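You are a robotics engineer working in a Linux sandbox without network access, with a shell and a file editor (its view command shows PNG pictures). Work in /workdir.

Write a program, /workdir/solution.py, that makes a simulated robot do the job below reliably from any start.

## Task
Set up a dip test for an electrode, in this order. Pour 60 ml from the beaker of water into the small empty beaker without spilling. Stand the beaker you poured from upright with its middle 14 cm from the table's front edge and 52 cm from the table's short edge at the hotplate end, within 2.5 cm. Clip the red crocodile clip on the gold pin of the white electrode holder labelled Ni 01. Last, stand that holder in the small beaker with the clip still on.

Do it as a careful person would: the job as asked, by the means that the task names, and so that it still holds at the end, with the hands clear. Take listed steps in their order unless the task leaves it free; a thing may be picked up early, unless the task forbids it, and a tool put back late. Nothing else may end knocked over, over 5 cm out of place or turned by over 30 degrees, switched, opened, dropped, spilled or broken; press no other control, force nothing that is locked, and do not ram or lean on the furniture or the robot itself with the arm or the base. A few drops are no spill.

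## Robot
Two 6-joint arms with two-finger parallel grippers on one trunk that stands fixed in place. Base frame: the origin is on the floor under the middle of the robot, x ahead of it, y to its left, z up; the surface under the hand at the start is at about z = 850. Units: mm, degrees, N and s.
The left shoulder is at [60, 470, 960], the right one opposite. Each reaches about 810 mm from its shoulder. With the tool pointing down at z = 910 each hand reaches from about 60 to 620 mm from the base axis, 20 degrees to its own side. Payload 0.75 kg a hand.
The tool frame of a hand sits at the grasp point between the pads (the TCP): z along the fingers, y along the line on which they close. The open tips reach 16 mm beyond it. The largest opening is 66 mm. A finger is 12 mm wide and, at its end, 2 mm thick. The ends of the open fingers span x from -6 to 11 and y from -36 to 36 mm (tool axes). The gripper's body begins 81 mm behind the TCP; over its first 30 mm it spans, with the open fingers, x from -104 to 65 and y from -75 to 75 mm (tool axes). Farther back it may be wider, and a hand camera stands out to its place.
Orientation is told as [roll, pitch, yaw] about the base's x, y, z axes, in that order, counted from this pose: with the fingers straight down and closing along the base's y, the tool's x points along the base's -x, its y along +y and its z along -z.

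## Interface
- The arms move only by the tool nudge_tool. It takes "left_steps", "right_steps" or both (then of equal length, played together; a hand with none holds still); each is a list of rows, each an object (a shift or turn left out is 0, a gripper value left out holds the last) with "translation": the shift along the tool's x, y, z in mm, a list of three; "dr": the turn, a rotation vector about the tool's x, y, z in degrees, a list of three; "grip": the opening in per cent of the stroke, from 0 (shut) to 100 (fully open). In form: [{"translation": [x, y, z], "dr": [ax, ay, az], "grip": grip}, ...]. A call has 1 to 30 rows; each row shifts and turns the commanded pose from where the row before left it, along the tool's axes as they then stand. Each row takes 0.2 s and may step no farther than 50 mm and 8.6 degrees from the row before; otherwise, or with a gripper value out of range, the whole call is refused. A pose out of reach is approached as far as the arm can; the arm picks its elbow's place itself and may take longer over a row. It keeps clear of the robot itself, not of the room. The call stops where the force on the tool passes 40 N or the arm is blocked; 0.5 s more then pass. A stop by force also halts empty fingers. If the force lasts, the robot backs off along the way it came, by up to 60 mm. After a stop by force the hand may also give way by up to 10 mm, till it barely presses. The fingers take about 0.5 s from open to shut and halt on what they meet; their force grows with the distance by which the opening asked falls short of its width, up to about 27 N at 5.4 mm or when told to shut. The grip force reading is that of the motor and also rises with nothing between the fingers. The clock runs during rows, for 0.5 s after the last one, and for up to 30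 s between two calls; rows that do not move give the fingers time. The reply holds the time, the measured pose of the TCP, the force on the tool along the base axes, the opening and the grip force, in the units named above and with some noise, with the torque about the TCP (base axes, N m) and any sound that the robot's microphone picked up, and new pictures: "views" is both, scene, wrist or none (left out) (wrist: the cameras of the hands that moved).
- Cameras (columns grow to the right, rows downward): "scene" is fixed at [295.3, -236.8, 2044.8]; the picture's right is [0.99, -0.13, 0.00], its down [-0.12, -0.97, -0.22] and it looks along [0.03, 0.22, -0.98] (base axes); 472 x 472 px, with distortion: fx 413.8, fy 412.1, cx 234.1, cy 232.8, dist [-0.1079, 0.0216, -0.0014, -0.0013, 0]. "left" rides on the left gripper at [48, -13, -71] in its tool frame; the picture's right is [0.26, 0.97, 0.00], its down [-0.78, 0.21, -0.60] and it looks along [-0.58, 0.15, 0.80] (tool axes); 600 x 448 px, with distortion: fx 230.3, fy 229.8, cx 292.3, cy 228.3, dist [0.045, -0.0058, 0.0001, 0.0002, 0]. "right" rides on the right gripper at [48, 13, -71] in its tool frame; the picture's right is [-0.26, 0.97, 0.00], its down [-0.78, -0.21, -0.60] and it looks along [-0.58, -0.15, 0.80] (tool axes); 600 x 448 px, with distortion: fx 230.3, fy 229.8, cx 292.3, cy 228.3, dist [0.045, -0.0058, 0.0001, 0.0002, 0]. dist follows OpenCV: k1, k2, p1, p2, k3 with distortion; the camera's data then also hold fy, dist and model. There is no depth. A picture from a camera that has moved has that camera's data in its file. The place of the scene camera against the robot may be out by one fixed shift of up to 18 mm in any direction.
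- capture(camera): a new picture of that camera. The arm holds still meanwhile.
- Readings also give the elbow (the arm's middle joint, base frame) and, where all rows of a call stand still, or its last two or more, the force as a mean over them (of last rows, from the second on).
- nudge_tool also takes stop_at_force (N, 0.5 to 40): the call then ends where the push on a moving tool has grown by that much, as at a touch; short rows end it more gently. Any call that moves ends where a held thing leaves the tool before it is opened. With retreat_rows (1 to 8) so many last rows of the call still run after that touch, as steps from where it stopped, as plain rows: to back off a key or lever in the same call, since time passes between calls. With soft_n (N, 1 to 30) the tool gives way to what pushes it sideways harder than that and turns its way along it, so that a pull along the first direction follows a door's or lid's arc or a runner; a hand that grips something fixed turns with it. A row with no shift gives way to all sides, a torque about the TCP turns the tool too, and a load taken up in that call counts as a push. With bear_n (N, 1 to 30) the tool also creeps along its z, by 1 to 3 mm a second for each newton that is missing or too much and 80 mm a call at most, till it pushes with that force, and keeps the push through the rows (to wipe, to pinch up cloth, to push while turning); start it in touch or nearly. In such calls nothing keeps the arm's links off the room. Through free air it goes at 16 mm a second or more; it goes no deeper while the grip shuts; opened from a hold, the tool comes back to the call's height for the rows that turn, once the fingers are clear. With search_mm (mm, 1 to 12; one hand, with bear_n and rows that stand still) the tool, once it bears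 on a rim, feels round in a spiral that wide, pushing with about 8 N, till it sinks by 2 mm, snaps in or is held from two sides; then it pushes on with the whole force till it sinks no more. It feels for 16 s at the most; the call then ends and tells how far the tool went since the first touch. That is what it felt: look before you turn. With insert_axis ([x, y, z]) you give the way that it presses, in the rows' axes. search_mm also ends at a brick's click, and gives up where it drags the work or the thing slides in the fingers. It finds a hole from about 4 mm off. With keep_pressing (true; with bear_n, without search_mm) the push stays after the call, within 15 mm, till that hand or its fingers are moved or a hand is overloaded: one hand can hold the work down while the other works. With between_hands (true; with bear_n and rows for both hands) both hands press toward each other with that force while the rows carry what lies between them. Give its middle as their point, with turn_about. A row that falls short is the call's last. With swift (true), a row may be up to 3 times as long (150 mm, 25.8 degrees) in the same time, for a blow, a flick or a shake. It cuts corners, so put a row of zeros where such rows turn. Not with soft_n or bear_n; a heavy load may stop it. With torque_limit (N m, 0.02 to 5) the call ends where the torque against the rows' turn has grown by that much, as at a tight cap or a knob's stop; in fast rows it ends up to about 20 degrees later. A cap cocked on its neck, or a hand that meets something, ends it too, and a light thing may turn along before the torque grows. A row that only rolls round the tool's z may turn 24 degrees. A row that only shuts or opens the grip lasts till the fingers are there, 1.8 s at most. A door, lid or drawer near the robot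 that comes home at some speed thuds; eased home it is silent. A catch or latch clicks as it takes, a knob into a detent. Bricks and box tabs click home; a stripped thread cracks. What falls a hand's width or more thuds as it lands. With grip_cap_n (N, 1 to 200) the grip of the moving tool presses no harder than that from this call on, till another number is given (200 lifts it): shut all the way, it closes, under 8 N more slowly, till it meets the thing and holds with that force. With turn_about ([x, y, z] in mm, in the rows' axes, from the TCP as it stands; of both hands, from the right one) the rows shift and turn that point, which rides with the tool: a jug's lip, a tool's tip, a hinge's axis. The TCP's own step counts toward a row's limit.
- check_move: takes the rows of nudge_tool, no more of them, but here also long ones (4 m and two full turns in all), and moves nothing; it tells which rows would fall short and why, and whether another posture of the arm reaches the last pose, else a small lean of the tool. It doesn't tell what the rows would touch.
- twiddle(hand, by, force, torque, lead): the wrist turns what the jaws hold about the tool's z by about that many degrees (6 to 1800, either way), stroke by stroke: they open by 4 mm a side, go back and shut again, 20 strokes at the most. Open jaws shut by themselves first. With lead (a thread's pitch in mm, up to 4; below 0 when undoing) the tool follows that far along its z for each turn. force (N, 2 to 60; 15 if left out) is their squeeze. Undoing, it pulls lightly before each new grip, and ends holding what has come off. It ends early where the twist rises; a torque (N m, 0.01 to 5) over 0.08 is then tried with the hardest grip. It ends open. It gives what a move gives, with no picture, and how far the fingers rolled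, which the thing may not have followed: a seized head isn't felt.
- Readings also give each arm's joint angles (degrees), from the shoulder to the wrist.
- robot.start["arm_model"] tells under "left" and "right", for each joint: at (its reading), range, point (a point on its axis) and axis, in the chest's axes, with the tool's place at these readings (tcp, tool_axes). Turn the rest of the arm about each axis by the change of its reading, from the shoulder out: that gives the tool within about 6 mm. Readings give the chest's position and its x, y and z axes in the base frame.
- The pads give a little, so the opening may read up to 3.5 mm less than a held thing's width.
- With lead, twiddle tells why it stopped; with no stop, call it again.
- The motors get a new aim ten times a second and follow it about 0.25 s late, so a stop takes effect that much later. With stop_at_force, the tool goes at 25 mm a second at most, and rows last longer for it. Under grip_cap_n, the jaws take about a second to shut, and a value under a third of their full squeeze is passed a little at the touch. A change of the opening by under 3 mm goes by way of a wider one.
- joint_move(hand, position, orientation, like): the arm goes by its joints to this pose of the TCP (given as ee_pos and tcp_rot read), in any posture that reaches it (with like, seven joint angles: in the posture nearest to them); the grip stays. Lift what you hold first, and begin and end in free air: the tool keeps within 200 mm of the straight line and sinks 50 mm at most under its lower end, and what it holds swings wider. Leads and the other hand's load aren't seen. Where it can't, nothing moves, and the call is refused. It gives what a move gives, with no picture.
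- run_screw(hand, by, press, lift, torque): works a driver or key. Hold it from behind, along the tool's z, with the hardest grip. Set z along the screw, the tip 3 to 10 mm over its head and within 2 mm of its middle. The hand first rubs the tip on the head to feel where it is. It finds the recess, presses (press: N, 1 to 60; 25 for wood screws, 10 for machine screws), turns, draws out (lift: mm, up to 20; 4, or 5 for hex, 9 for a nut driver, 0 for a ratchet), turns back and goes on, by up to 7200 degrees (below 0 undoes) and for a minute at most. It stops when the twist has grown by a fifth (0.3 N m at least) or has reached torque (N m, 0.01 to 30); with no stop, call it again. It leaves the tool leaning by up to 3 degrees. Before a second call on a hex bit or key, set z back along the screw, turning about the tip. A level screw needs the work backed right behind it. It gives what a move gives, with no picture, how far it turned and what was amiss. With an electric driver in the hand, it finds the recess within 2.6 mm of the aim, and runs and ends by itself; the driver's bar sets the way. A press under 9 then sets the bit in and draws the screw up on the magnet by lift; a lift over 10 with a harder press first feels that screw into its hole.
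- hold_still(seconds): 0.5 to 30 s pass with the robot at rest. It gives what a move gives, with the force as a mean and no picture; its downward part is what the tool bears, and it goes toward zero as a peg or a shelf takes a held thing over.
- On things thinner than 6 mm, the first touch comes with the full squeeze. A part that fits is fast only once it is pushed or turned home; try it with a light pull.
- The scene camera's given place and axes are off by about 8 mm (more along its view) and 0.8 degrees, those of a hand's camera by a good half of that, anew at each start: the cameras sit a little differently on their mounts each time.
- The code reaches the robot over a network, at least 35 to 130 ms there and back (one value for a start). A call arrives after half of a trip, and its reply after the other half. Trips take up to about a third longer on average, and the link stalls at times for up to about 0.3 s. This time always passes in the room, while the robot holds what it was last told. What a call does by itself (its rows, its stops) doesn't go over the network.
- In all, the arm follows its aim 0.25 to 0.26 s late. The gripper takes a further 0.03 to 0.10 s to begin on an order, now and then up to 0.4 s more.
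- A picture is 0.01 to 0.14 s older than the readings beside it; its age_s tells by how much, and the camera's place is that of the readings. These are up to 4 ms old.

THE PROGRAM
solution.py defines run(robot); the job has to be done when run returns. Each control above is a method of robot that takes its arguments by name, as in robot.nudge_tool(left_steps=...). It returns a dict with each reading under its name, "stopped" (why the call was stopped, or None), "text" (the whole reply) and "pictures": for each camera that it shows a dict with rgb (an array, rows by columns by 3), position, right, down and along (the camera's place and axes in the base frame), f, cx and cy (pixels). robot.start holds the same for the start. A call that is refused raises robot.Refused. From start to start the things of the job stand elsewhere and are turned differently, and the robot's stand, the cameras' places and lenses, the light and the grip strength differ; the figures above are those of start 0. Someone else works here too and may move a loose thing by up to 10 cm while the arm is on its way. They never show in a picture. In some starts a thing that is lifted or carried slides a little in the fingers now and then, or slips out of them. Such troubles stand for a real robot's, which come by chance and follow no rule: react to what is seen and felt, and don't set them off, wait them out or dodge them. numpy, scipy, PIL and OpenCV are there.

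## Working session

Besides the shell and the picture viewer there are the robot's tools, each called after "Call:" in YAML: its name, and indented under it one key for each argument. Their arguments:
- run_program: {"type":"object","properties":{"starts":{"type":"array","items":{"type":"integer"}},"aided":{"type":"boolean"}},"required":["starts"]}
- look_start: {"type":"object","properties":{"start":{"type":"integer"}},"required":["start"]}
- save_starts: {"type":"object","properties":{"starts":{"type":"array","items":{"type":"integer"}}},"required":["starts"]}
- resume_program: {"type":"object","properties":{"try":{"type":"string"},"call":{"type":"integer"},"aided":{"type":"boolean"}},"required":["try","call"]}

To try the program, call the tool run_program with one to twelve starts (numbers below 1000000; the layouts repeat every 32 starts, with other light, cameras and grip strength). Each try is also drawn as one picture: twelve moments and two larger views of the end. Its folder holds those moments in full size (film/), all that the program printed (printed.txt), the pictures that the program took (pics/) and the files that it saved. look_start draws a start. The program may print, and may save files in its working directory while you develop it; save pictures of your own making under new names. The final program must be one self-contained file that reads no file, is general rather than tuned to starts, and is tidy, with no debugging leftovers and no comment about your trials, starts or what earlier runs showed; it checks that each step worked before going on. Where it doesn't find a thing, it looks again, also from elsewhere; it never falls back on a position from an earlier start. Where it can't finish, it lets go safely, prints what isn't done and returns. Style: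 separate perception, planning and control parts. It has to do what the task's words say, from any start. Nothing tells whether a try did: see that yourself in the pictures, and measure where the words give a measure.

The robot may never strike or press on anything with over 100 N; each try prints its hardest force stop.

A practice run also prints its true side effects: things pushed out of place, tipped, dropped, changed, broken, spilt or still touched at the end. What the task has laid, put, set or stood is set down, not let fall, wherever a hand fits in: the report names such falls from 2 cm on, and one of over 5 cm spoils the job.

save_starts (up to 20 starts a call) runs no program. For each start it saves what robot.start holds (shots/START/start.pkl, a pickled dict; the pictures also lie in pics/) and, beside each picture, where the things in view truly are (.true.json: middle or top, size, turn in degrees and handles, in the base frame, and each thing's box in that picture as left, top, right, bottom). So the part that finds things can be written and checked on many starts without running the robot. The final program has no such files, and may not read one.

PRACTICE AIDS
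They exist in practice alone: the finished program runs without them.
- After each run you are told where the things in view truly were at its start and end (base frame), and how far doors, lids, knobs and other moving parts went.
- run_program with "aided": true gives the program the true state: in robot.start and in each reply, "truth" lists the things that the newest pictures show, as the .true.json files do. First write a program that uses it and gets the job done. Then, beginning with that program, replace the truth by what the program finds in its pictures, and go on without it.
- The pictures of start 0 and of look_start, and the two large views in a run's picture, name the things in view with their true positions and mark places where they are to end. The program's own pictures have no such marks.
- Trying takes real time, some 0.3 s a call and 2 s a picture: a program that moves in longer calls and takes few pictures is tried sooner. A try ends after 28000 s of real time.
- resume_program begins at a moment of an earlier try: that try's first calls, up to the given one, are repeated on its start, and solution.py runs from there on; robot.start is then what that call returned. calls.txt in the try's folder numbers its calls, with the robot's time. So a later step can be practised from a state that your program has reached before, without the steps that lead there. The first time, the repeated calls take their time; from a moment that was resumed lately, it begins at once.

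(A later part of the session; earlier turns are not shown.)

```bash
cd /workdir && ls runs/020_start2; tail -n +8 runs/020_start2/log.txt | cut -c1-190 | grep -v "spout"
```

```text
calls.txt
film
film.png
log.txt
pics
printed.txt
rec.pkl
solution.py
views.pkl
[26]   refit pour/locate_beakers/locate v11 holes 122 0.38 by [0.4 0.1] err [ 0.2  0.1 -0.5] tilt 0.0/0 az 0/-81.0
[30]   water small beaker v13 0.0 tilt 0
[30]   refit locate_beakers/locate/examine v13 holes 159 0.36 by [ 0.8 -0.5] err [ 1.1 -0.4 -0.5] tilt 0.0/0 az -82/-81.0
[30] located left small beaker 0.34 err [ 0.2  0.1 -0.5] tilt 0.0/0 az -82/-81.0 ml 0.0
[32]   refit pour/locate_beakers/locate v14 holes 219 0.30 by [-2.1 -1.4] err [-1.6 -1.5  0. ] tilt 0.0/0 az 0/-51.0
[36]   water beaker of water v16 149.7 tilt 0
[36]   refit locate_beakers/locate/examine v16 holes 137 0.43 by [-0.3 -0.2] err [-0.3 -0.1  0. ] tilt 0.0/0 az -52/-51.0
[36] located left beaker of water 0.33 err [0.  0.1 0. ] tilt 0.0/0 az -52/-51.0 ml 149.7
[36] plan_pour 1.4s [('dir', -45, 'hold', np.float64(38.0), 45)]
[39]   refit pick_up/check_small/small_stays v17 holes 85 0.28 by [-1.1  1.5] err [-0.8  1.6 -0.5] tilt 0.0/0 az -82/-81.0
[40]   refit pour/pick_up/offset_of v18 holes 73 0.24 by [-0.9 -0.7] err [-0.9 -0.6  0. ] tilt 0.0/0 az -52/-51.0
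[42]   refit pour/pick_up/offset_of v19 holes 44 0.28 by [ 3.2 -1.1] err [ 3.2 -1.   0. ] tilt 0.0/0 az -52/-51.0
[44]   refit pour/pick_up/offset_of v20 holes 42 0.29 by [ 2.4 -0.9] err [ 2.4 -0.8  0. ] tilt 0.0/0 az -52/-51.0
[52] grasped beaker of water 59.6 [32.8  0.9 18.2]
[55]   hold carry_to_pour/check_hold/measure_hold v21 holes 39 0.27 err [-0.3 -1.  -0. ] tilt 0.4/0 az -52/-51.0 
[56]   refit carry_to_pour/watched_small/small_stays v22 holes 86 0.30 by [-1.   1.7] err [-0.8  1.8 -0.5] tilt 0.0/0 az -82/-81.0
[56] plan_pour_from_hand 0.0s [('dir', -45, 'hold', np.float64(38.0), 45)]
[58]   hold carry_to_pour/check_hold/measure_hold v23 holes 36 0.22 err [-1.1 -1.3  0.2] tilt 0.6/1 az -45/-44.0 
[59]   refit carry_to_pour/watched_small/small_stays v24 holes 89 0.27 by [-0.7  1.2] err [-0.5  1.3 -0.5] tilt 0.0/0 az -82/-81.0
[61]   hold follow_hold/check_hold/measure_hold v25 holes 33 0.28 err [-0.6 -1.   0.3] tilt 27.1/27 az -45/-43.0 
[65]   refit tip/check_small/small_stays v26 holes 80 0.27 by [-1.2  2. ] err [-0.9  2.2 -0.5] tilt 0.0/0 az -82/-81.0
[68]   refit tip/check_small/small_stays v27 holes 79 0.31 by [-1.   1.9] err [-0.7  2.  -0.5] tilt 0.0/0 az -82/-81.0
[68]   water small beaker v27 39.4 tilt 51
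[69]   hold follow_hold/check_hold/measure_hold v28 holes 31 0.24 err [-0.  -1.2  0.7] tilt 51.0/51 az -45/-43.0 
[72]   refit tip/check_small/small_stays v29 holes 79 0.30 by [-0.8  2.1] err [-0.5  2.2 -0.5] tilt 0.0/0 az -82/-81.0
[72]   water small beaker v29 61.5 tilt 57
[73]   hold follow_hold/check_hold/measure_hold v30 holes 34 0.27 err [-0.3 -1.2  0.9] tilt 56.9/57 az -45/-43.0 
[75]   refit stand/watched_small/small_stays v31 holes 83 0.33 by [-0.7  1.9] err [-0.4  2.  -0.5] tilt 0.0/0 az -82/-81.0
[76]   hold set_down/check_hold/measure_hold v32 holes 32 0.20 err [-0.9 -0.7  0.1] tilt 0.4/0 az -45/-44.0 SLID 0.29 err [ 2.6 -0.7 -0.1] tilt 0.9/0 az -45/-44.0
[78]   hold set_down/check_hold/measure_hold v33 holes 40 0.27 err [ 2.9 -1.1  0.1] tilt 0.2/1 az -45/-44.0 
[87]   refit attempt/stand/locate v34 holes 121 0.37 by [-2.4  0.6] err [ 0.6 -0.   0. ] tilt 0.0/0 az -45/-44.0
[91]   water beaker of water v36 85.6 tilt 0
[91]   refit stand/locate/examine v36 holes 157 0.42 by [-0.1 -0.4] err [ 0.1 -0.1  0. ] tilt 0.0/0 az -44/-44.0
[91] located left beaker of water 0.33 err [0.2 0.4 0. ] tilt 0.0/0 az -44/-44.0 ml 85.6
[97]   refit clip_on/locate_holder/locate v38 holes 169 0.44 by [-0.4 -0.1] err [-0.6 -0.2  0.4] tilt 88.0/88 az 0/-90.0
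[97] located right electrode holder 0.44 err [-0.6 -0.2  0.4] tilt 88.0/88 az 0/-90.0 
[99]   clip on pin 0.3s 0.06 [-12.1  -1.5   3.1]
[101]   refit attempt/clip_on/locate v40 holes 171 0.36 by [-0.9  0.1] err [-0.6  0.2  0.5] tilt 90.0/90 az 90/0.0
[101] located right red clip 0.36 err [-0.6  0.2  0.5] tilt 90.0/90 az 90/0.0 
[102]   refit clip_on/watched_small/small_stays v41 holes 177 0.18 by [1.  0.3] err [ 1.2  0.4 -0.5] tilt 0.0/0 az -82/-81.0
[105]   refit pick_up/check_small/small_stays v42 holes 180 0.22 by [0.4 0.1] err [ 0.6  0.2 -0.5] tilt 0.0/0 az -82/-81.0
[106]   refit clip_on/pick_up/seen_again v43 holes 107 0.42 by [ 0.2 -0.3] err [-0.6 -0.1  0.5] tilt 90.0/90 az 90/0.0
[108]   refit clip_on/pick_up/seen_again v44 holes 70 0.41 by [ 0.1 -0.2] err [-0.5 -0.2  0.5] tilt 90.0/90 az 90/0.0
[110]   refit clip_on/pick_up/seen_again v45 holes 43 0.39 by [ 0.2 -0.2] err [-0.4 -0.4  0.5] tilt 90.0/90 az 90/0.0
[122] grasped red clip 21.2 [-26.3   4.3  17.8]
[124]   held clip_on/push_on/aim_clip v46 holes 41 0.16>0.36 by [-0.5  1.7  0. ] [-0.   0.  -0.4] 
          old err [-0.  -1.1 -0.5] tilt 87.9/88 az 0/-89.0 new err [ 0.5  0.4 -0.4] tilt 87.9/88 az 0/-89.0
[124]   refit push_on/aim_clip/seen_again v46 holes 41 0.40 by [ 0.7 -0.5] err [ 0.1 -1.   0.4] tilt 88.0/88 az -0/-90.0
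[134]   held clip_on/push_on/aim_clip v47 holes 39 0.35>0.36 by [ 0.  -0.2  0. ] [0. 0. 0.] 
          old err [ 1.  -0.3  0.2] tilt 87.5/88 az -0/-90.0 new err [ 1.  -0.5  0.2] tilt 87.5/88 az -0/-90.0
[134]   refit push_on/aim_clip/seen_again v47 holes 39 0.38 by [ 0.1 -0.4] err [ 0.2 -1.2  0.4] tilt 88.0/88 az -0/-90.0
[144]   held clip_on/push_on/aim_clip v48 holes 38 0.36>0.36 by [-0.   0.1  0. ] [0.  0.  0.1] 
          old err [ 1.  -0.1 -0.2] tilt 88.0/88 az 0/-90.0 new err [ 1.   0.1 -0.2] tilt 88.0/88 az -0/-90.0
[144]   refit push_on/aim_clip/seen_again v48 holes 38 0.38 by [0.1 0. ] err [ 0.3 -1.2  0.4] tilt 88.0/88 az -0/-90.0
[157]   refit clip_on/push_on/seen_again v49 holes 35 0.37 by [14.2  2.7] err [-1.5 -0.6  0.4] tilt 88.0/88 az -0/-89.0
[159]   refit clip_on/push_on/seen_again v50 holes 34 0.36 by [ 1.1 -0. ] err [-0.4 -0.7  0.4] tilt 88.0/88 az -0/-89.0
[161]   held clip_on/push_on/aim_clip v51 holes 33 0.36>0.36 by [ 0.2 -0.3  0. ] [ 0.  -0.   0.4] 
          old err [ 1.1 -0.3  0.2] tilt 88.1/88 az -0/-90.0 new err [ 0.8 -0.5  0.1] tilt 88.1/88 az -0/-90.0
[161]   refit push_on/aim_clip/seen_again v51 holes 33 0.38 by [-0.2  0.1] err [-0.6 -0.6  0.4] tilt 88.0/88 az -0/-89.0
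[171]   held clip_on/push_on/aim_clip v52 holes 33 0.36>0.36 by [-0.1 -0.1  0. ] [ 0. -0. -0.] 
          old err [ 0.2 -0.5 -0.4] tilt 87.9/88 az -1/-91.0 new err [ 0.4 -0.6 -0.4] tilt 87.9/88 az -1/-91.0
[171]   refit push_on/aim_clip/seen_again v52 holes 33 0.36 by [-0.2 -0.1] err [-0.9 -0.6  0.4] tilt 88.0/88 az -0/-89.0
[181]   held clip_on/push_on/aim_clip v53 holes 34 0.36>0.36 by [0.1 0.  0. ] [ 0.  -0.   0.1] 
          old err [ 0.8 -0.   0.3] tilt 87.9/88 az -0/-90.0 new err [0.7 0.1 0.3] tilt 87.9/88 az -1/-90.0
[181]   refit push_on/aim_clip/seen_again v53 holes 34 0.38 by [0.1 0.3] err [-0.8 -0.6  0.4] tilt 88.0/88 az -1/-89.0
[193] >>>   !! 193 None snap ['heard: snap']
[194]   refit clip_on/push_on/seen_again v54 holes 29 0.31 by [ 7.  -1.3] err [ 0.2 -1.3 -0.6] tilt 88.0/89 az 0/-90.0
[196]   refit clip_on/push_on/seen_again v55 holes 32 0.31 by [-8.9  1.5] err [ 1.4 -0.9 -1.6] tilt 88.0/88 az -0/-90.0
[203]   refit clip_on/locate_holder/locate v56 holes 165 0.43 by [-2.   2.3] err [-0.7 -0.5 -0.6] tilt 88.0/90 az 0/-90.0
[203] located right electrode holder 0.43 err [-0.7 -0.5 -0.6] tilt 88.0/90 az 0/-90.0 
[205]   clip on pin 0.3s 0.39 [-15.    0.4  -2.8]
[211]   refit clip_on/locate_holder/locate v59 holes 166 0.44 by [-0.2  0.1] err [-0.9 -0.7 -0.6] tilt 88.0/90 az -0/-90.0
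[211] located right electrode holder 0.44 err [-0.9 -0.7 -0.6] tilt 88.0/90 az -0/-90.0 
[213]   clip on pin 0.3s 0.40 [-14.5  -0.   -0.4]
[214]   refit dip/watched_small/small_stays v61 holes 173 0.21 by [ 1.  -1.3] err [ 1.2 -1.2 -0.5] tilt 0.0/0 az -82/-81.0
[218]   refit pick_up/check_small/small_stays v62 holes 171 0.24 by [ 0.9 -0.5] err [ 1.2 -0.4 -0.5] tilt 0.0/0 az -82/-81.0
[219]   refit dip/pick_up/seen_again v63 holes 144 0.40 by [-0.  -0.1] err [-0.9 -0.5 -0.6] tilt 88.0/90 az 0/-90.0
[221]   refit dip/pick_up/seen_again v64 holes 78 0.41 by [ 0.1 -0.1] err [-0.8 -0.5 -0.6] tilt 88.0/90 az 0/-90.0
[223]   refit dip/pick_up/seen_again v65 holes 46 0.39 by [ 0.2 -0.2] err [-0.6 -0.6 -0.6] tilt 88.0/90 az 1/-90.0
[233] grasped electrode holder 12.8 [ 3.3 -0.4 12.4]
[235]   held dip/carry_to_beaker/check_hold v66 holes 137 0.26>0.35 by [-4.3 -0.2  8.6] [1.9 6.1 1.8] 
          old err [-0.3  0.7 -1.1] tilt 88.3/90 az 0/-89.0 new err [ 0.7  0.5 -7.2] tilt 85.6/90 az -0/-89.0
[236]   refit carry_to_beaker/watched_small/small_stays v67 holes 180 0.25 by [ 1.  -1.6] err [ 1.3 -1.5 -0.5] tilt 0.0/0 az -82/-81.0
[236] plan_dip 0.0s [85, 16]
[240]   refit dip/carry_to_beaker/small_stays v68 holes 181 0.20 by [ 1.1 -1.4] err [ 1.4 -1.3 -0.5] tilt 0.0/0 az -82/-81.0
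[241]   held dip/carry_to_beaker/check_hold v69 holes 25 0.17>0.20 by [ 2.7  0.9 -6.6] [-1.9 -4.8 -2. ] 
          old err [1.7 5.  0.9] tilt 16.1/21 az 84/-159.0 new err [0.9 0.6 0.6] tilt 21.0/21 az 82/-159.0
[256]   in beaker 1.3s 0.20 err [ 0.4 -0.3  0.7] tilt 29.9/30 az 98/-156.0
[256]   clip on pin 0.5s 0.26 [-14.1  -1.1   1. ]
[258]   refit attempt/stand/locate v72 holes 227 0.39 by [0.1 0. ] err [0.3 0.4 0. ] tilt 0.0/0 az -44/-44.0
[262]   water beaker of water v74 85.4 tilt 0
[262]   refit stand/locate/examine v74 holes 176 0.43 by [-0.3 -0.4] err [ 0.1 -0.1  0. ] tilt 0.0/0 az -44/-44.0
[262] located left beaker of water 0.34 err [0.3 0.4 0. ] tilt 0.0/0 az -44/-44.0 ml 85.4
[264] >>> The dip test is set up.
[264] >>> calls 264 views 75
```

View /workdir/runs/020_start2/film.png

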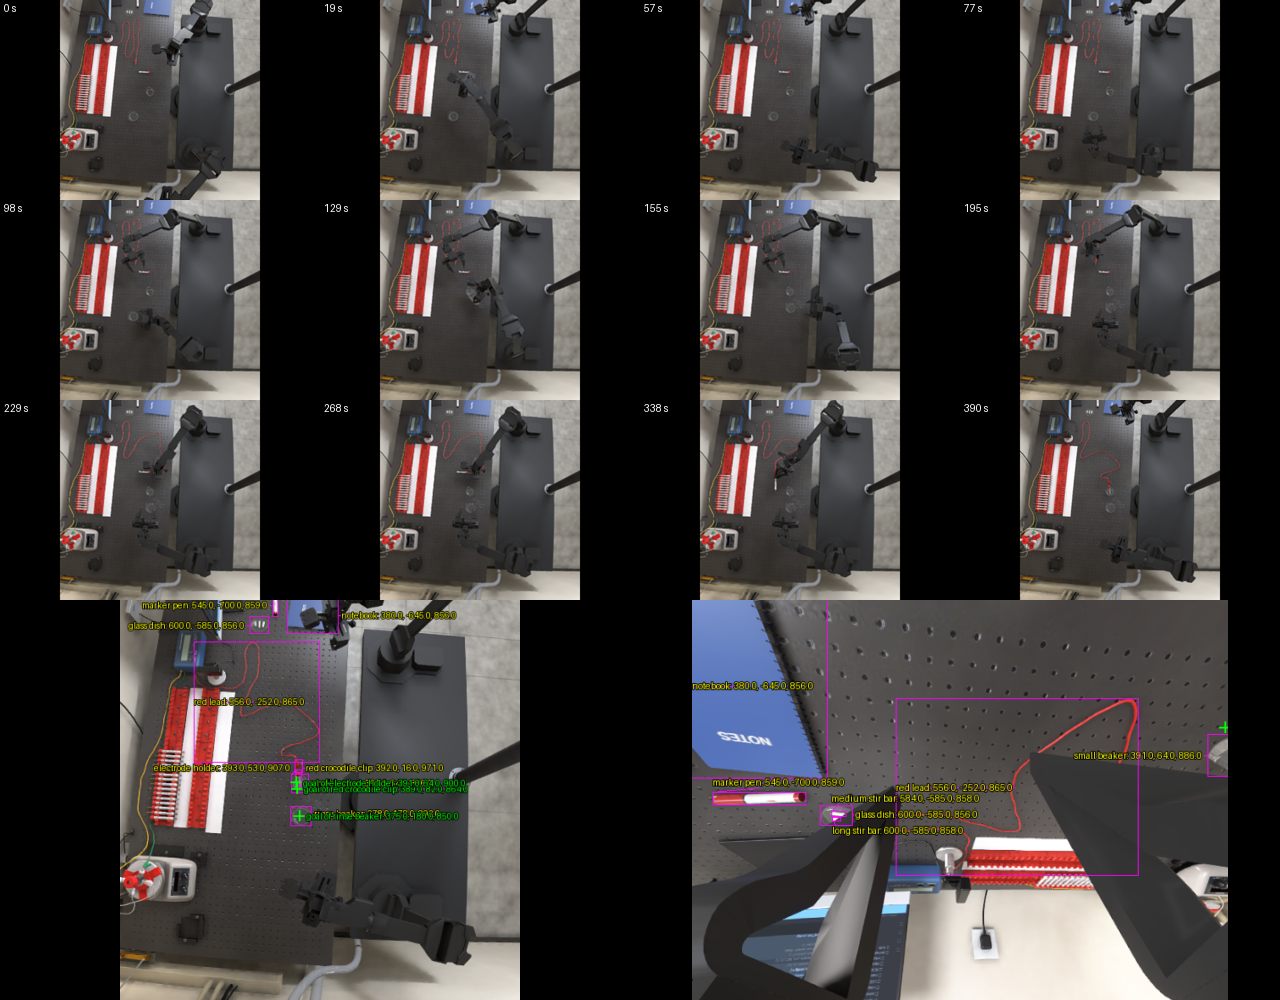

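```bash
cd /workdir && wc -l parts/* && cat parts/00_head* parts/10_geometry* parts/20_view*
```

```text
    32 parts/00_head.py
   209 parts/10_geometry.py
   236 parts/20_view.py
    85 parts/25_fit.py
   167 parts/30_things.py
   129 parts/35_small.py
   120 parts/50_plan.py
   340 parts/55_moves.py
   215 parts/60_arm.py
   181 parts/70_bench.py
   205 parts/75_water.py
   193 parts/77_electrode.py
    46 parts/80_run.py
  2158 total
"""Set up a dip test for an electrode with two arms.

The left hand pours the water and stands the beaker at its place; the right hand
watches the water level, clips the lead on the holder and stands the holder in
the small beaker. The arms' readings are only roughly true, so each hand is
calibrated against the table's hole lattice and against its own fingertips.

Lengths are in mm and angles in degrees. Places are told in the table frame: the
base frame, shifted by less than a hole pitch so that the holes lie on its lattice.
"""
import math
from dataclasses import dataclass, replace

import cv2
import numpy as np
from scipy import ndimage
from scipy.optimize import least_squares
from scipy.spatial import ConvexHull, cKDTree
from scipy.spatial.transform import Rotation

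TABLE_Z = 850.0
HOLE_PITCH = 25.0
BARE_DEPTH = 470.0
EQUIPMENT_HEIGHT = 200.0
STROKE = 66.0
UP = np.array([0.0, 0.0, 1.0])
TOOL_DOWN = np.diag([-1.0, 1.0, -1.0])


class Failure(Exception):
    """A step of the job could not be done."""


# ================================================================= geometry

def rotation(vector):
    """Rotation matrix of a rotation vector in degrees."""
    return cv2.Rodrigues(np.radians(np.asarray(vector, float)))[0]


def rotation_vector(matrix):
    return Rotation.from_matrix(matrix).as_rotvec(degrees=True)


def from_rpy(rpy):
    return Rotation.from_euler("xyz", rpy, degrees=True).as_matrix() @ TOOL_DOWN


def to_rpy(matrix):
    return Rotation.from_matrix(matrix @ TOOL_DOWN).as_euler("xyz", degrees=True)


def norm(vector):
    return float(np.linalg.norm(vector))


def unit(vector):
    return np.asarray(vector, float) / norm(vector)


def heading(azimuth):
    """Level unit vector at this angle from the x axis."""
    return np.array([math.cos(math.radians(azimuth)), math.sin(math.radians(azimuth)), 0.0])


def azimuth_of(vector):
    return math.degrees(math.atan2(vector[1], vector[0]))


def wrap(angle):
    return (angle + 180.0) % 360.0 - 180.0


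def at_height(point, height):
    """The point this high above the table, over the given one."""
    return np.array([point[0], point[1], TABLE_Z + height])


def tool_rotation(azimuth, lean=0.0):
    """Fingers down, then leaning this far toward the azimuth; they close across it."""
    return rotation([0, 0, azimuth]) @ rotation([0, -lean, 0]) @ TOOL_DOWN


@dataclass
class Pose:
    pos: np.ndarray
    rot: np.ndarray

    def apply(self, points):
        return np.asarray(points, float) @ self.rot.T + self.pos

    def local(self, points):
        return (np.asarray(points, float) - self.pos) @ self.rot

    def __matmul__(self, other):
        return Pose(self.apply(other.pos), self.rot @ other.rot)

    def inverse(self):
        return Pose(-self.pos @ self.rot, self.rot.T)

    def shifted(self, shift):
        return Pose(self.pos + shift, self.rot)

    def turned(self, vector, about):
        turn = rotation(vector)
        return Pose(about + turn @ (self.pos - about), turn @ self.rot)

    def toward(self, other, share):
        turn = rotation_vector(other.rot @ self.rot.T)
        return Pose(self.pos + share * (other.pos - self.pos), rotation(share * turn) @ self.rot)

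    def gap(self, other):
        """Distance and angle to another pose."""
        return norm(other.pos - self.pos), norm(rotation_vector(other.rot @ self.rot.T))


def whole_steps(shift):
    """The step of the hole lattice that is nearest to a shift."""
    return np.append(np.round(np.asarray(shift)[:2] / HOLE_PITCH) * HOLE_PITCH, 0.0)


class Chain:
    """Kinematics of one arm as its motors read it, in the base frame."""

    def __init__(self, start, side):
        model = start["arm_model"][side]
        self.used = [i for i, axis in enumerate(model["axis"]) if norm(axis) > 0.5]
        self.range = np.array(model["range"])[self.used]
        _, shoulder, elbow, _, wrist, _ = np.array(model["point"])[self.used]
        sense = round(model["axis"][0][2])
        swing, rise = np.array(model["at"])[self.used[:2]] * [sense, 1]
        self.upper = rotation([0, -rise, 0]) @ rotation([0, 0, -swing]) @ (elbow - shoulder) * [1, 0, 1]
        self.forearm, self.hand = norm(wrist - elbow), norm(model["tcp"] - wrist)
        self.shoulder = shoulder + start["chest position"]
        self.senses = np.array([sense, 1, 1, sense, 1, sense])

    def links(self, q):
        """The tool's pose, and a point and the axis of each joint."""
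        axes = np.eye(3)[[2, 1, 1, 2, 1, 2]] * self.senses[:, None]
        points = np.array([0 * UP, 0 * UP, self.upper, self.forearm * UP, 0 * UP, 0 * UP])
        rot, point = np.eye(3), self.shoulder
        for i, angle in enumerate(q):
            turn = rotation(axes[i] * angle)
            point = points[i] = point + rot @ points[i]
            axes[i], rot = rot @ axes[i], rot @ turn
        return Pose(point + self.hand * rot[:, 2], rot), points, axes

    def forward(self, q):
        return self.links(q)[0]

    def inverse(self, pose):
        """The postures, elbow up, that give this pose: one for each bend of the wrist."""
        wrist = pose.pos - self.hand * pose.rot[:, 2] - self.shoulder
        span, upper = norm(wrist), norm(self.upper)
        if not 60 < span < upper + self.forearm:
            return []
        line = math.degrees(math.acos(wrist[2] / span))
        below = math.degrees(math.acos((span ** 2 + upper ** 2 - self.forearm ** 2) / (2 * span * upper)))
        beyond = math.degrees(math.acos((span ** 2 + self.forearm ** 2 - upper ** 2) / (2 * span * self.forearm)))
        swing, rise = azimuth_of(wrist), line - below - azimuth_of(self.upper[::-2])
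        rest = rotation([0, -line - beyond, 0]) @ rotation([0, 0, -swing]) @ pose.rot
        bend = math.degrees(math.acos(np.clip(rest[2, 2], -1, 1)))
        return [self.senses * [swing, rise, line + beyond - rise, azimuth_of(way * rest[:, 2]),
                               way * bend, azimuth_of(way * rest[2] * [-1, 1, 1])] for way in (1, -1)]

    def room(self, q):
        """How far the posture stays within the joints' ranges."""
        return min((q - self.range[:, 0]).min(), (self.range[:, 1] - q).min())


def nearest(postures, q):
    return min(postures, key=lambda posture: abs(posture - q).sum(), default=None)


class Calibration:
    """How a hand truly lies for given readings: joint offsets, camera mount and table shift."""

    SPREAD = np.array([0.7, 0.5, 0.6, 2.2, 1.4, 2.6, 5, 5, 5, 0.3, 0.3, 0.3, 6, 6, 4])

    def __init__(self, chain, mount):
        self.chain, self.nominal_mount = chain, mount
        self.values, self.expected, self.spread = np.zeros(15), np.zeros(15), self.SPREAD.copy()
        self.sightings = []
        self.base_shift, self.leftover = np.zeros(3), np.zeros(6)

    def mount(self, values=None):
        values = self.values if values is None else values
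        return Pose(self.nominal_mount.pos + values[6:9], rotation(values[9:12]) @ self.nominal_mount.rot)

    def modelled(self, q, values):
        return self.chain.forward(q + values[:6]).shifted(values[12:])

    def tool(self, q):
        """The tool's true pose at these readings."""
        pose = self.modelled(q, self.values)
        return Pose(pose.pos + self.leftover[:3], rotation(self.leftover[3:]) @ pose.rot)

    def postures(self, pose):
        """The joint readings at which the tool truly has this pose."""
        plain = Pose(pose.pos - self.leftover[:3] - self.values[12:], rotation(-self.leftover[3:]) @ pose.rot)
        postures = [q - self.values[:6] for q in self.chain.inverse(plain)]
        return [q for q in postures if self.chain.room(q) > 1]

    def misfit(self, q, camera, values):
        seen, modelled = camera @ self.mount(values).inverse(), self.modelled(q, values)
        return np.concatenate([seen.pos - modelled.pos, rotation_vector(seen.rot @ modelled.rot.T)])

    def begin(self, mount_shift, sightings):
        """Fit readings to camera poses that are each known only up to whole lattice steps.

        The TCP lies near where it is read, which settles the steps. Returns the settled poses."""
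        self.values[6:9], self.spread[6:9] = mount_shift, 0.1
        offsets = np.array([self.misfit(q, camera, self.values)[:3] for q, camera in sightings])
        phase = np.angle(np.exp(2j * np.pi * offsets[:, :2] / HOLE_PITCH).sum(0))
        shift = np.append(phase * HOLE_PITCH / (2 * np.pi), 0.0)
        self.sightings = [(q, camera.shifted(whole_steps(shift - offset))) for (q, camera), offset in zip(sightings, offsets)]
        self.values[12:] = self.base_shift = shift
        self.expected = self.values.copy()
        self.refit()
        return [camera for _, camera in self.sightings]

    def add(self, q, camera, lasting=True):
        """Take in a true camera pose; with a load in the hand it only corrects the present posture."""
        if lasting:
            self.sightings = self.sightings[:8] + self.sightings[8:][-7:] + [(q, camera)]
            self.refit()
        self.leftover = self.misfit(q, camera, self.values)

    def shift_table(self, shift):
        self.values[12:] += shift
        self.expected[12:] += shift
        self.base_shift = self.base_shift + shift
        self.sightings = [(q, camera.shifted(shift)) for q, camera in self.sightings]

    def refit(self):
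        def residuals(values):
            misfits = np.array([self.misfit(q, camera, values) for q, camera in self.sightings])
            return np.concatenate([(misfits / [0.7, 0.7, 0.9, 0.15, 0.15, 0.15]).ravel(),
                                   (values - self.expected) / self.spread])

        self.values = least_squares(residuals, self.values, x_scale=self.spread, max_nfev=4).x

# =============================================================== perception

class View:
    """A picture with its lens and the camera's pose."""

    def __init__(self, picture):
        self.rgb = np.ascontiguousarray(picture["rgb"])
        axes = np.column_stack([picture["right"], picture["down"], picture["along"]])
        self.pose = Pose(np.array(picture["position"], float), Rotation.from_matrix(axes).as_matrix())
        self.focal = np.array([picture["f"], picture.get("fy", picture["f"])], float)
        self.centre = np.array([picture["cx"], picture["cy"]], float)
        self.dist = np.array(picture.get("dist", np.zeros(5)), float)
        self.grey = cv2.cvtColor(self.rgb, cv2.COLOR_RGB2GRAY).astype(np.float32)
        self.free = np.ones(self.grey.shape, np.uint8)
        red, green, blue = np.moveaxis(self.rgb.astype(np.float32), 2, 0)
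        self.channels = {"light": np.log(self.grey + 15), "red": (red - (green + blue) / 2) / (red + 40)}
        self.fields = {}
        self.holes = np.empty((0, 2))

    def pixels_of(self, local):
        """Pixels of points in the camera's own frame; far outside for those it can't see."""
        depth = np.maximum(local[..., 2], 1e-6)
        x, y = local[..., 0] / depth, local[..., 1] / depth
        unseen = x * x + y * y > 3.2
        r2 = np.minimum(x * x + y * y, 3.2)
        k1, k2, p1, p2, k3 = self.dist
        gain = 1 + r2 * (k1 + r2 * (k2 + r2 * k3))
        bent = np.stack([x * gain + 2 * p1 * x * y + p2 * (r2 + 2 * x * x),
                         y * gain + p1 * (r2 + 2 * y * y) + 2 * p2 * x * y], -1)
        return np.where(unseen[..., None], -1000.0, bent * self.focal + self.centre)

    def project(self, points):
        return self.pixels_of(self.pose.local(points))

    def local_rays(self, pixels):
        lens = np.array([[self.focal[0], 0, self.centre[0]], [0, self.focal[1], self.centre[1]], [0, 0, 1]])
        flat = cv2.undistortPointsIter(np.asarray(pixels, float).reshape(-1, 1, 2), lens, self.dist,
                                       None, None, (cv2.TERM_CRITERIA_COUNT, 20, 0))[:, 0]
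        return np.column_stack([flat, np.ones(len(flat))])

    def rays(self, pixels):
        return self.local_rays(pixels) @ self.pose.rot.T

    def on_level(self, pixels, height):
        """Where the rays through these pixels meet the level plane this high above the table."""
        rays = self.rays(pixels)
        reach = (TABLE_Z + height - self.pose.pos[2]) / np.minimum(rays[:, 2], -1e-3)
        return self.pose.pos + rays * reach[:, None]

    def sees(self, points):
        """Which points lie in the picture and clear of the camera's own fingers."""
        return pick(self.free, self.project(points), cv2.INTER_NEAREST, cv2.BORDER_CONSTANT) > 0

    def sample(self, image, points):
        return pick(image, self.project(points))

    def edges(self, channel, sigma):
        if (channel, sigma) not in self.fields:
            self.fields[channel, sigma] = edge_field(self.channels[channel], sigma)
        return self.fields[channel, sigma]


def pick(image, pixels, how=cv2.INTER_LINEAR, border=cv2.BORDER_REPLICATE):
    """Values of an image at an array of pixels of any shape."""
    flat = pixels.reshape(-1, 2).astype(np.float32)
    padded = np.resize(flat, (math.ceil(len(flat) / 512), 512, 2))
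    values = cv2.remap(image, padded, None, how, borderMode=border).reshape(-1, *image.shape[2:])
    return values[:len(flat)].reshape(pixels.shape[:-1] + image.shape[2:])


def blurred(image, sigma):
    return cv2.GaussianBlur(image, (0, 0), sigma)


def edge_field(image, sigma):
    """Products xx, xy and yy of the image's slopes, spread over about sigma pixels."""
    down, across = np.gradient(blurred(image, 0.55 + 0.25 * sigma))
    return blurred(np.dstack([across * across, across * down, down * down]), sigma)


def level_patch(centre, half, step, height):
    """Points of a level square above the table: rows along x, columns along y."""
    ticks = np.arange(-half, half + step / 2, step)
    x, y = np.meshgrid(centre[0] + ticks, centre[1] + ticks, indexing="ij")
    return np.stack([x, y, np.full_like(x, TABLE_Z + height)], -1)


# ---- the hole lattice

def find_holes(view):
    """Pixels of the dark dots that look like the table's holes, and their contrast."""
    patch = level_patch(view.pose.pos, np.clip(2.6 * (view.pose.pos[2] - TABLE_Z), 240, 380), 1.0, 0)
    pixels = view.project(patch)
    top = pick(blurred(view.grey, 0.6), pixels)
    seen = pick(view.free, pixels, cv2.INTER_NEAREST, cv2.BORDER_CONSTANT)
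    ground = cv2.medianBlur(top.astype(np.uint8), 15).astype(np.float32)
    dark = blurred(np.clip((ground - top) / (ground + 8), 0, 1), 1.5)
    peak = (dark == cv2.dilate(dark, np.ones((13, 13)))) & (dark > 0.07) & (dark > 3.2 * cv2.blur(dark, (17, 17)))
    rows, cols = np.nonzero(peak & (cv2.erode(seen, np.ones((11, 11)), borderValue=0) > 0))
    if len(rows) == 0:
        return np.empty((0, 2)), np.empty(0)
    offsets = np.arange(-4, 5)
    windows = dark[rows[:, None, None] + offsets[:, None], cols[:, None, None] + offsets]
    weights = np.maximum(windows - 0.5 * dark[rows, cols][:, None, None], 0)
    points = patch[rows, cols]
    points[:, :2] += np.column_stack([weights.sum(2) @ offsets, weights.sum(1) @ offsets]) / weights.sum((1, 2))[:, None]
    return view.project(points), dark[rows, cols]


def table_spots(rays, camera):
    world = rays @ camera.rot.T
    return camera.pos[:2] + world[:, :2] * ((TABLE_Z - camera.pos[2]) / np.minimum(world[:, 2], -1e-3))[:, None]


def improve_camera(rays, nodes, camera, prior):
    """One step toward the camera pose that puts the rays on these points of the table."""
    spots = table_spots(rays, camera)
    arms = np.column_stack([spots, np.full(len(spots), TABLE_Z)]) - camera.pos
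    slide = np.zeros((len(rays), 2, 3))
    slide[:, 0, 0] = slide[:, 1, 1] = 1
    slide[:, :, 2] = -arms[:, :2] / arms[:, 2:]
    jac = np.concatenate([slide, slide @ np.radians(np.stack([np.cross(a, arms) for a in np.eye(3)], -1))], 2)
    miss = spots - nodes
    sigma = 0.4 + (arms ** 2).sum(1) / abs(arms[:, 2]) / 600
    weight = 1 / np.sqrt(sigma ** 2 + (miss ** 2).sum(1) / 2)
    tie = np.array([0.01, 0.01, 0.1, 0.2, 0.2, 0.2])
    off = np.concatenate([camera.pos - prior.pos, rotation_vector(camera.rot @ prior.rot.T)])
    change = -np.linalg.lstsq(np.vstack([(jac * weight[:, None, None]).reshape(-1, 6), np.diag(tie)]),
                              np.concatenate([(miss * weight[:, None]).ravel(), off * tie]), rcond=None)[0]
    return Pose(camera.pos + change[:3], rotation(change[3:]) @ camera.rot)


def grow_lattice(rays, seed, camera):
    """Match the dots to the lattice outward from one of them: the camera's pose and the matched dots."""
    camera = prior = camera.shifted(-np.append(table_spots(rays, camera)[seed], 0))
    for radius, slack in ((42, 5.5), (62, 4.5), (90, 4), (130, 3.5), (200, 3), (700, 3), (700, 2.5)):
        spots = table_spots(rays, camera)
        nodes = np.round(spots / HOLE_PITCH) * HOLE_PITCH
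        good = (np.linalg.norm(spots - nodes, axis=1) < slack) & (np.linalg.norm(spots, axis=1) < radius)
        if good.sum() < 4:
            return camera, np.zeros(len(rays), bool)
        for _ in range(2):
            camera = improve_camera(rays[good], nodes[good], camera, prior)
    return camera, np.linalg.norm(table_spots(rays, camera) - nodes, axis=1) < 1.5


def pose_over_lattice(view):
    """The camera's pose that fits the holes, nearest to the view's own, and the pixels of these holes."""
    pixels, contrast = find_holes(view)
    if len(pixels) < 12:
        return None, pixels[:0]
    rays = view.local_rays(pixels)
    spots = table_spots(rays, view.pose)
    gaps = abs(spots[:, None] - spots[None])
    long, short = gaps.max(2), gaps.min(2)
    neighbours = ((abs(long - HOLE_PITCH) < 4.5) & ((short < 4.5) | (abs(short - HOLE_PITCH) < 4.5))).sum(1)
    fits = [grow_lattice(rays, seed, view.pose) for seed in np.argsort(-(neighbours + contrast))[:5]]
    camera, matched = max(fits, key=lambda fit: fit[1].sum())
    if matched.sum() < max(14, 0.25 * len(pixels)):
        return None, pixels[:0]
    return camera.shifted(whole_steps(view.pose.pos - camera.pos)), pixels[matched]


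def table_edge(views, outward):
    """How far along a level direction the table ends: at the first clear line beyond its last holes."""
    holes = [view.on_level(view.holes, 0) for view in views if len(view.holes)]
    holes = np.vstack([spots[cKDTree(spots).query(spots, k=3)[0][:, 2] < 1.15 * HOLE_PITCH] for spots in holes])
    rows, counts = np.unique(np.round(holes @ outward / HOLE_PITCH), return_counts=True)
    last = rows[counts >= 3].max() * HOLE_PITCH
    along = np.cross(UP, outward)
    span = holes[holes @ outward > last - 2.5 * HOLE_PITCH] @ along
    offsets = last + np.arange(10.0, 80.0)
    strip = offsets[:, None, None] * outward + np.arange(span.min(), span.max(), 3.0)[:, None] * along + TABLE_Z * UP
    steps = seen = 0
    for view in views:
        light = blurred(view.channels["light"], 0.7)
        step = abs(view.sample(light, strip + 1.5 * outward) - view.sample(light, strip - 1.5 * outward))
        near = np.linalg.norm(strip - view.pose.pos, axis=-1) < 2 * (view.pose.pos[2] - TABLE_Z)
        clear = near & view.sees(strip + 3 * outward) & view.sees(strip - 3 * outward)
        steps, seen = steps + (clear * step / (step + 0.1)).sum(1), seen + clear.sum(1)
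    clearness = steps / (seen + 5)
    lines = (clearness == ndimage.maximum_filter1d(clearness, 7)) & (clearness > max(0.25, 0.6 * clearness.max()))
    return float(offsets[lines][0]) if lines.any() else None


# ---- the hand's own fingers

def finger_edges(opening):
    """The straight edges that outline each finger's end from its camera, in the tool frame."""
    near, far = np.array([8.7, opening / 2 + 1.7, 16.0]), np.array([-0.9, opening / 2 - 0.15, 16.0])
    edges = np.array([[near, near + [4.9, 10.5, -24.0]],
                      [far, far + [-12.3, 3.4, -35.0]],
                      [near - [0, 1.7, 0], far]])
    return np.concatenate([edges, edges * [1, -1, 1]])


def camera_shift_on_mount(views, mount):
    """How far the camera sits off its mount pose, from pictures that show the open fingers."""
    edges = finger_edges(STROKE)
    shares = [np.linspace(0.15, 0.9, count) for count in (12, 12, 4) * 2]
    points = np.vstack([a + share[:, None] * (b - a) for (a, b), share in zip(edges, shares)])
    along = np.vstack([np.tile(unit(b - a), (len(share), 1)) for (a, b), share in zip(edges, shares)])
    soft = {sigma: [blurred(view.channels["light"], sigma) for view in views] for sigma in (2.5, 1.3, 0.9)}

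    def search(centre, step, count, sigma):
        ticks = step * np.arange(-count, count + 1)
        shifts = centre + np.stack(np.meshgrid(ticks, ticks, ticks), -1).reshape(-1, 3)
        local = mount.local(points - shifts[:, None])
        pixels = views[0].pixels_of(local)
        tangent = views[0].pixels_of(local + along @ mount.rot) - pixels
        normal = sigma * tangent[..., ::-1] * [1, -1] / (np.linalg.norm(tangent, axis=-1, keepdims=True) + 1e-9)
        steps = [abs(pick(image, pixels + normal) - pick(image, pixels - normal)) for image in soft[sigma]]
        score = np.mean([np.sqrt(step / (step + 0.4)).mean(1) for step in steps], 0)
        order = np.argsort(-score)
        return shifts[order], score[order]

    starts = []
    for shift in search(np.zeros(3), 1.4, 11, 2.5)[0][:300]:
        if len(starts) < 8 and all(norm(shift - other) > 3 for other in starts):
            starts.append(shift)
    fits = [search(search(start, 0.5, 4, 1.3)[0][0], 0.15, 4, 0.9) for start in starts]
    return max(fits, key=lambda fit: fit[1][0])[0][0]


def clear_of_fingers(view, mount, opening):
    """Mask of the picture's part that the hand's own fingers leave free."""
    free = np.ones(view.grey.shape, np.uint8)
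    edges = finger_edges(opening)
    for near, far in (edges[:2], edges[3:5]):
        tips = view.pixels_of(mount.local([near[0], far[0]]))
        backs = view.pixels_of(mount.local([near[1], far[1]]))
        ends = [tip + 900 * unit(back - tip) for tip, back in zip(tips, backs)]
        corner = ends[0] + ends[1] - tips[0]
        cv2.fillPoly(free, [np.round([tips[0], ends[0], corner, ends[1], tips[1]]).astype(np.int32)], 0)
    return cv2.erode(free, np.ones((7, 7)), borderValue=0)
```

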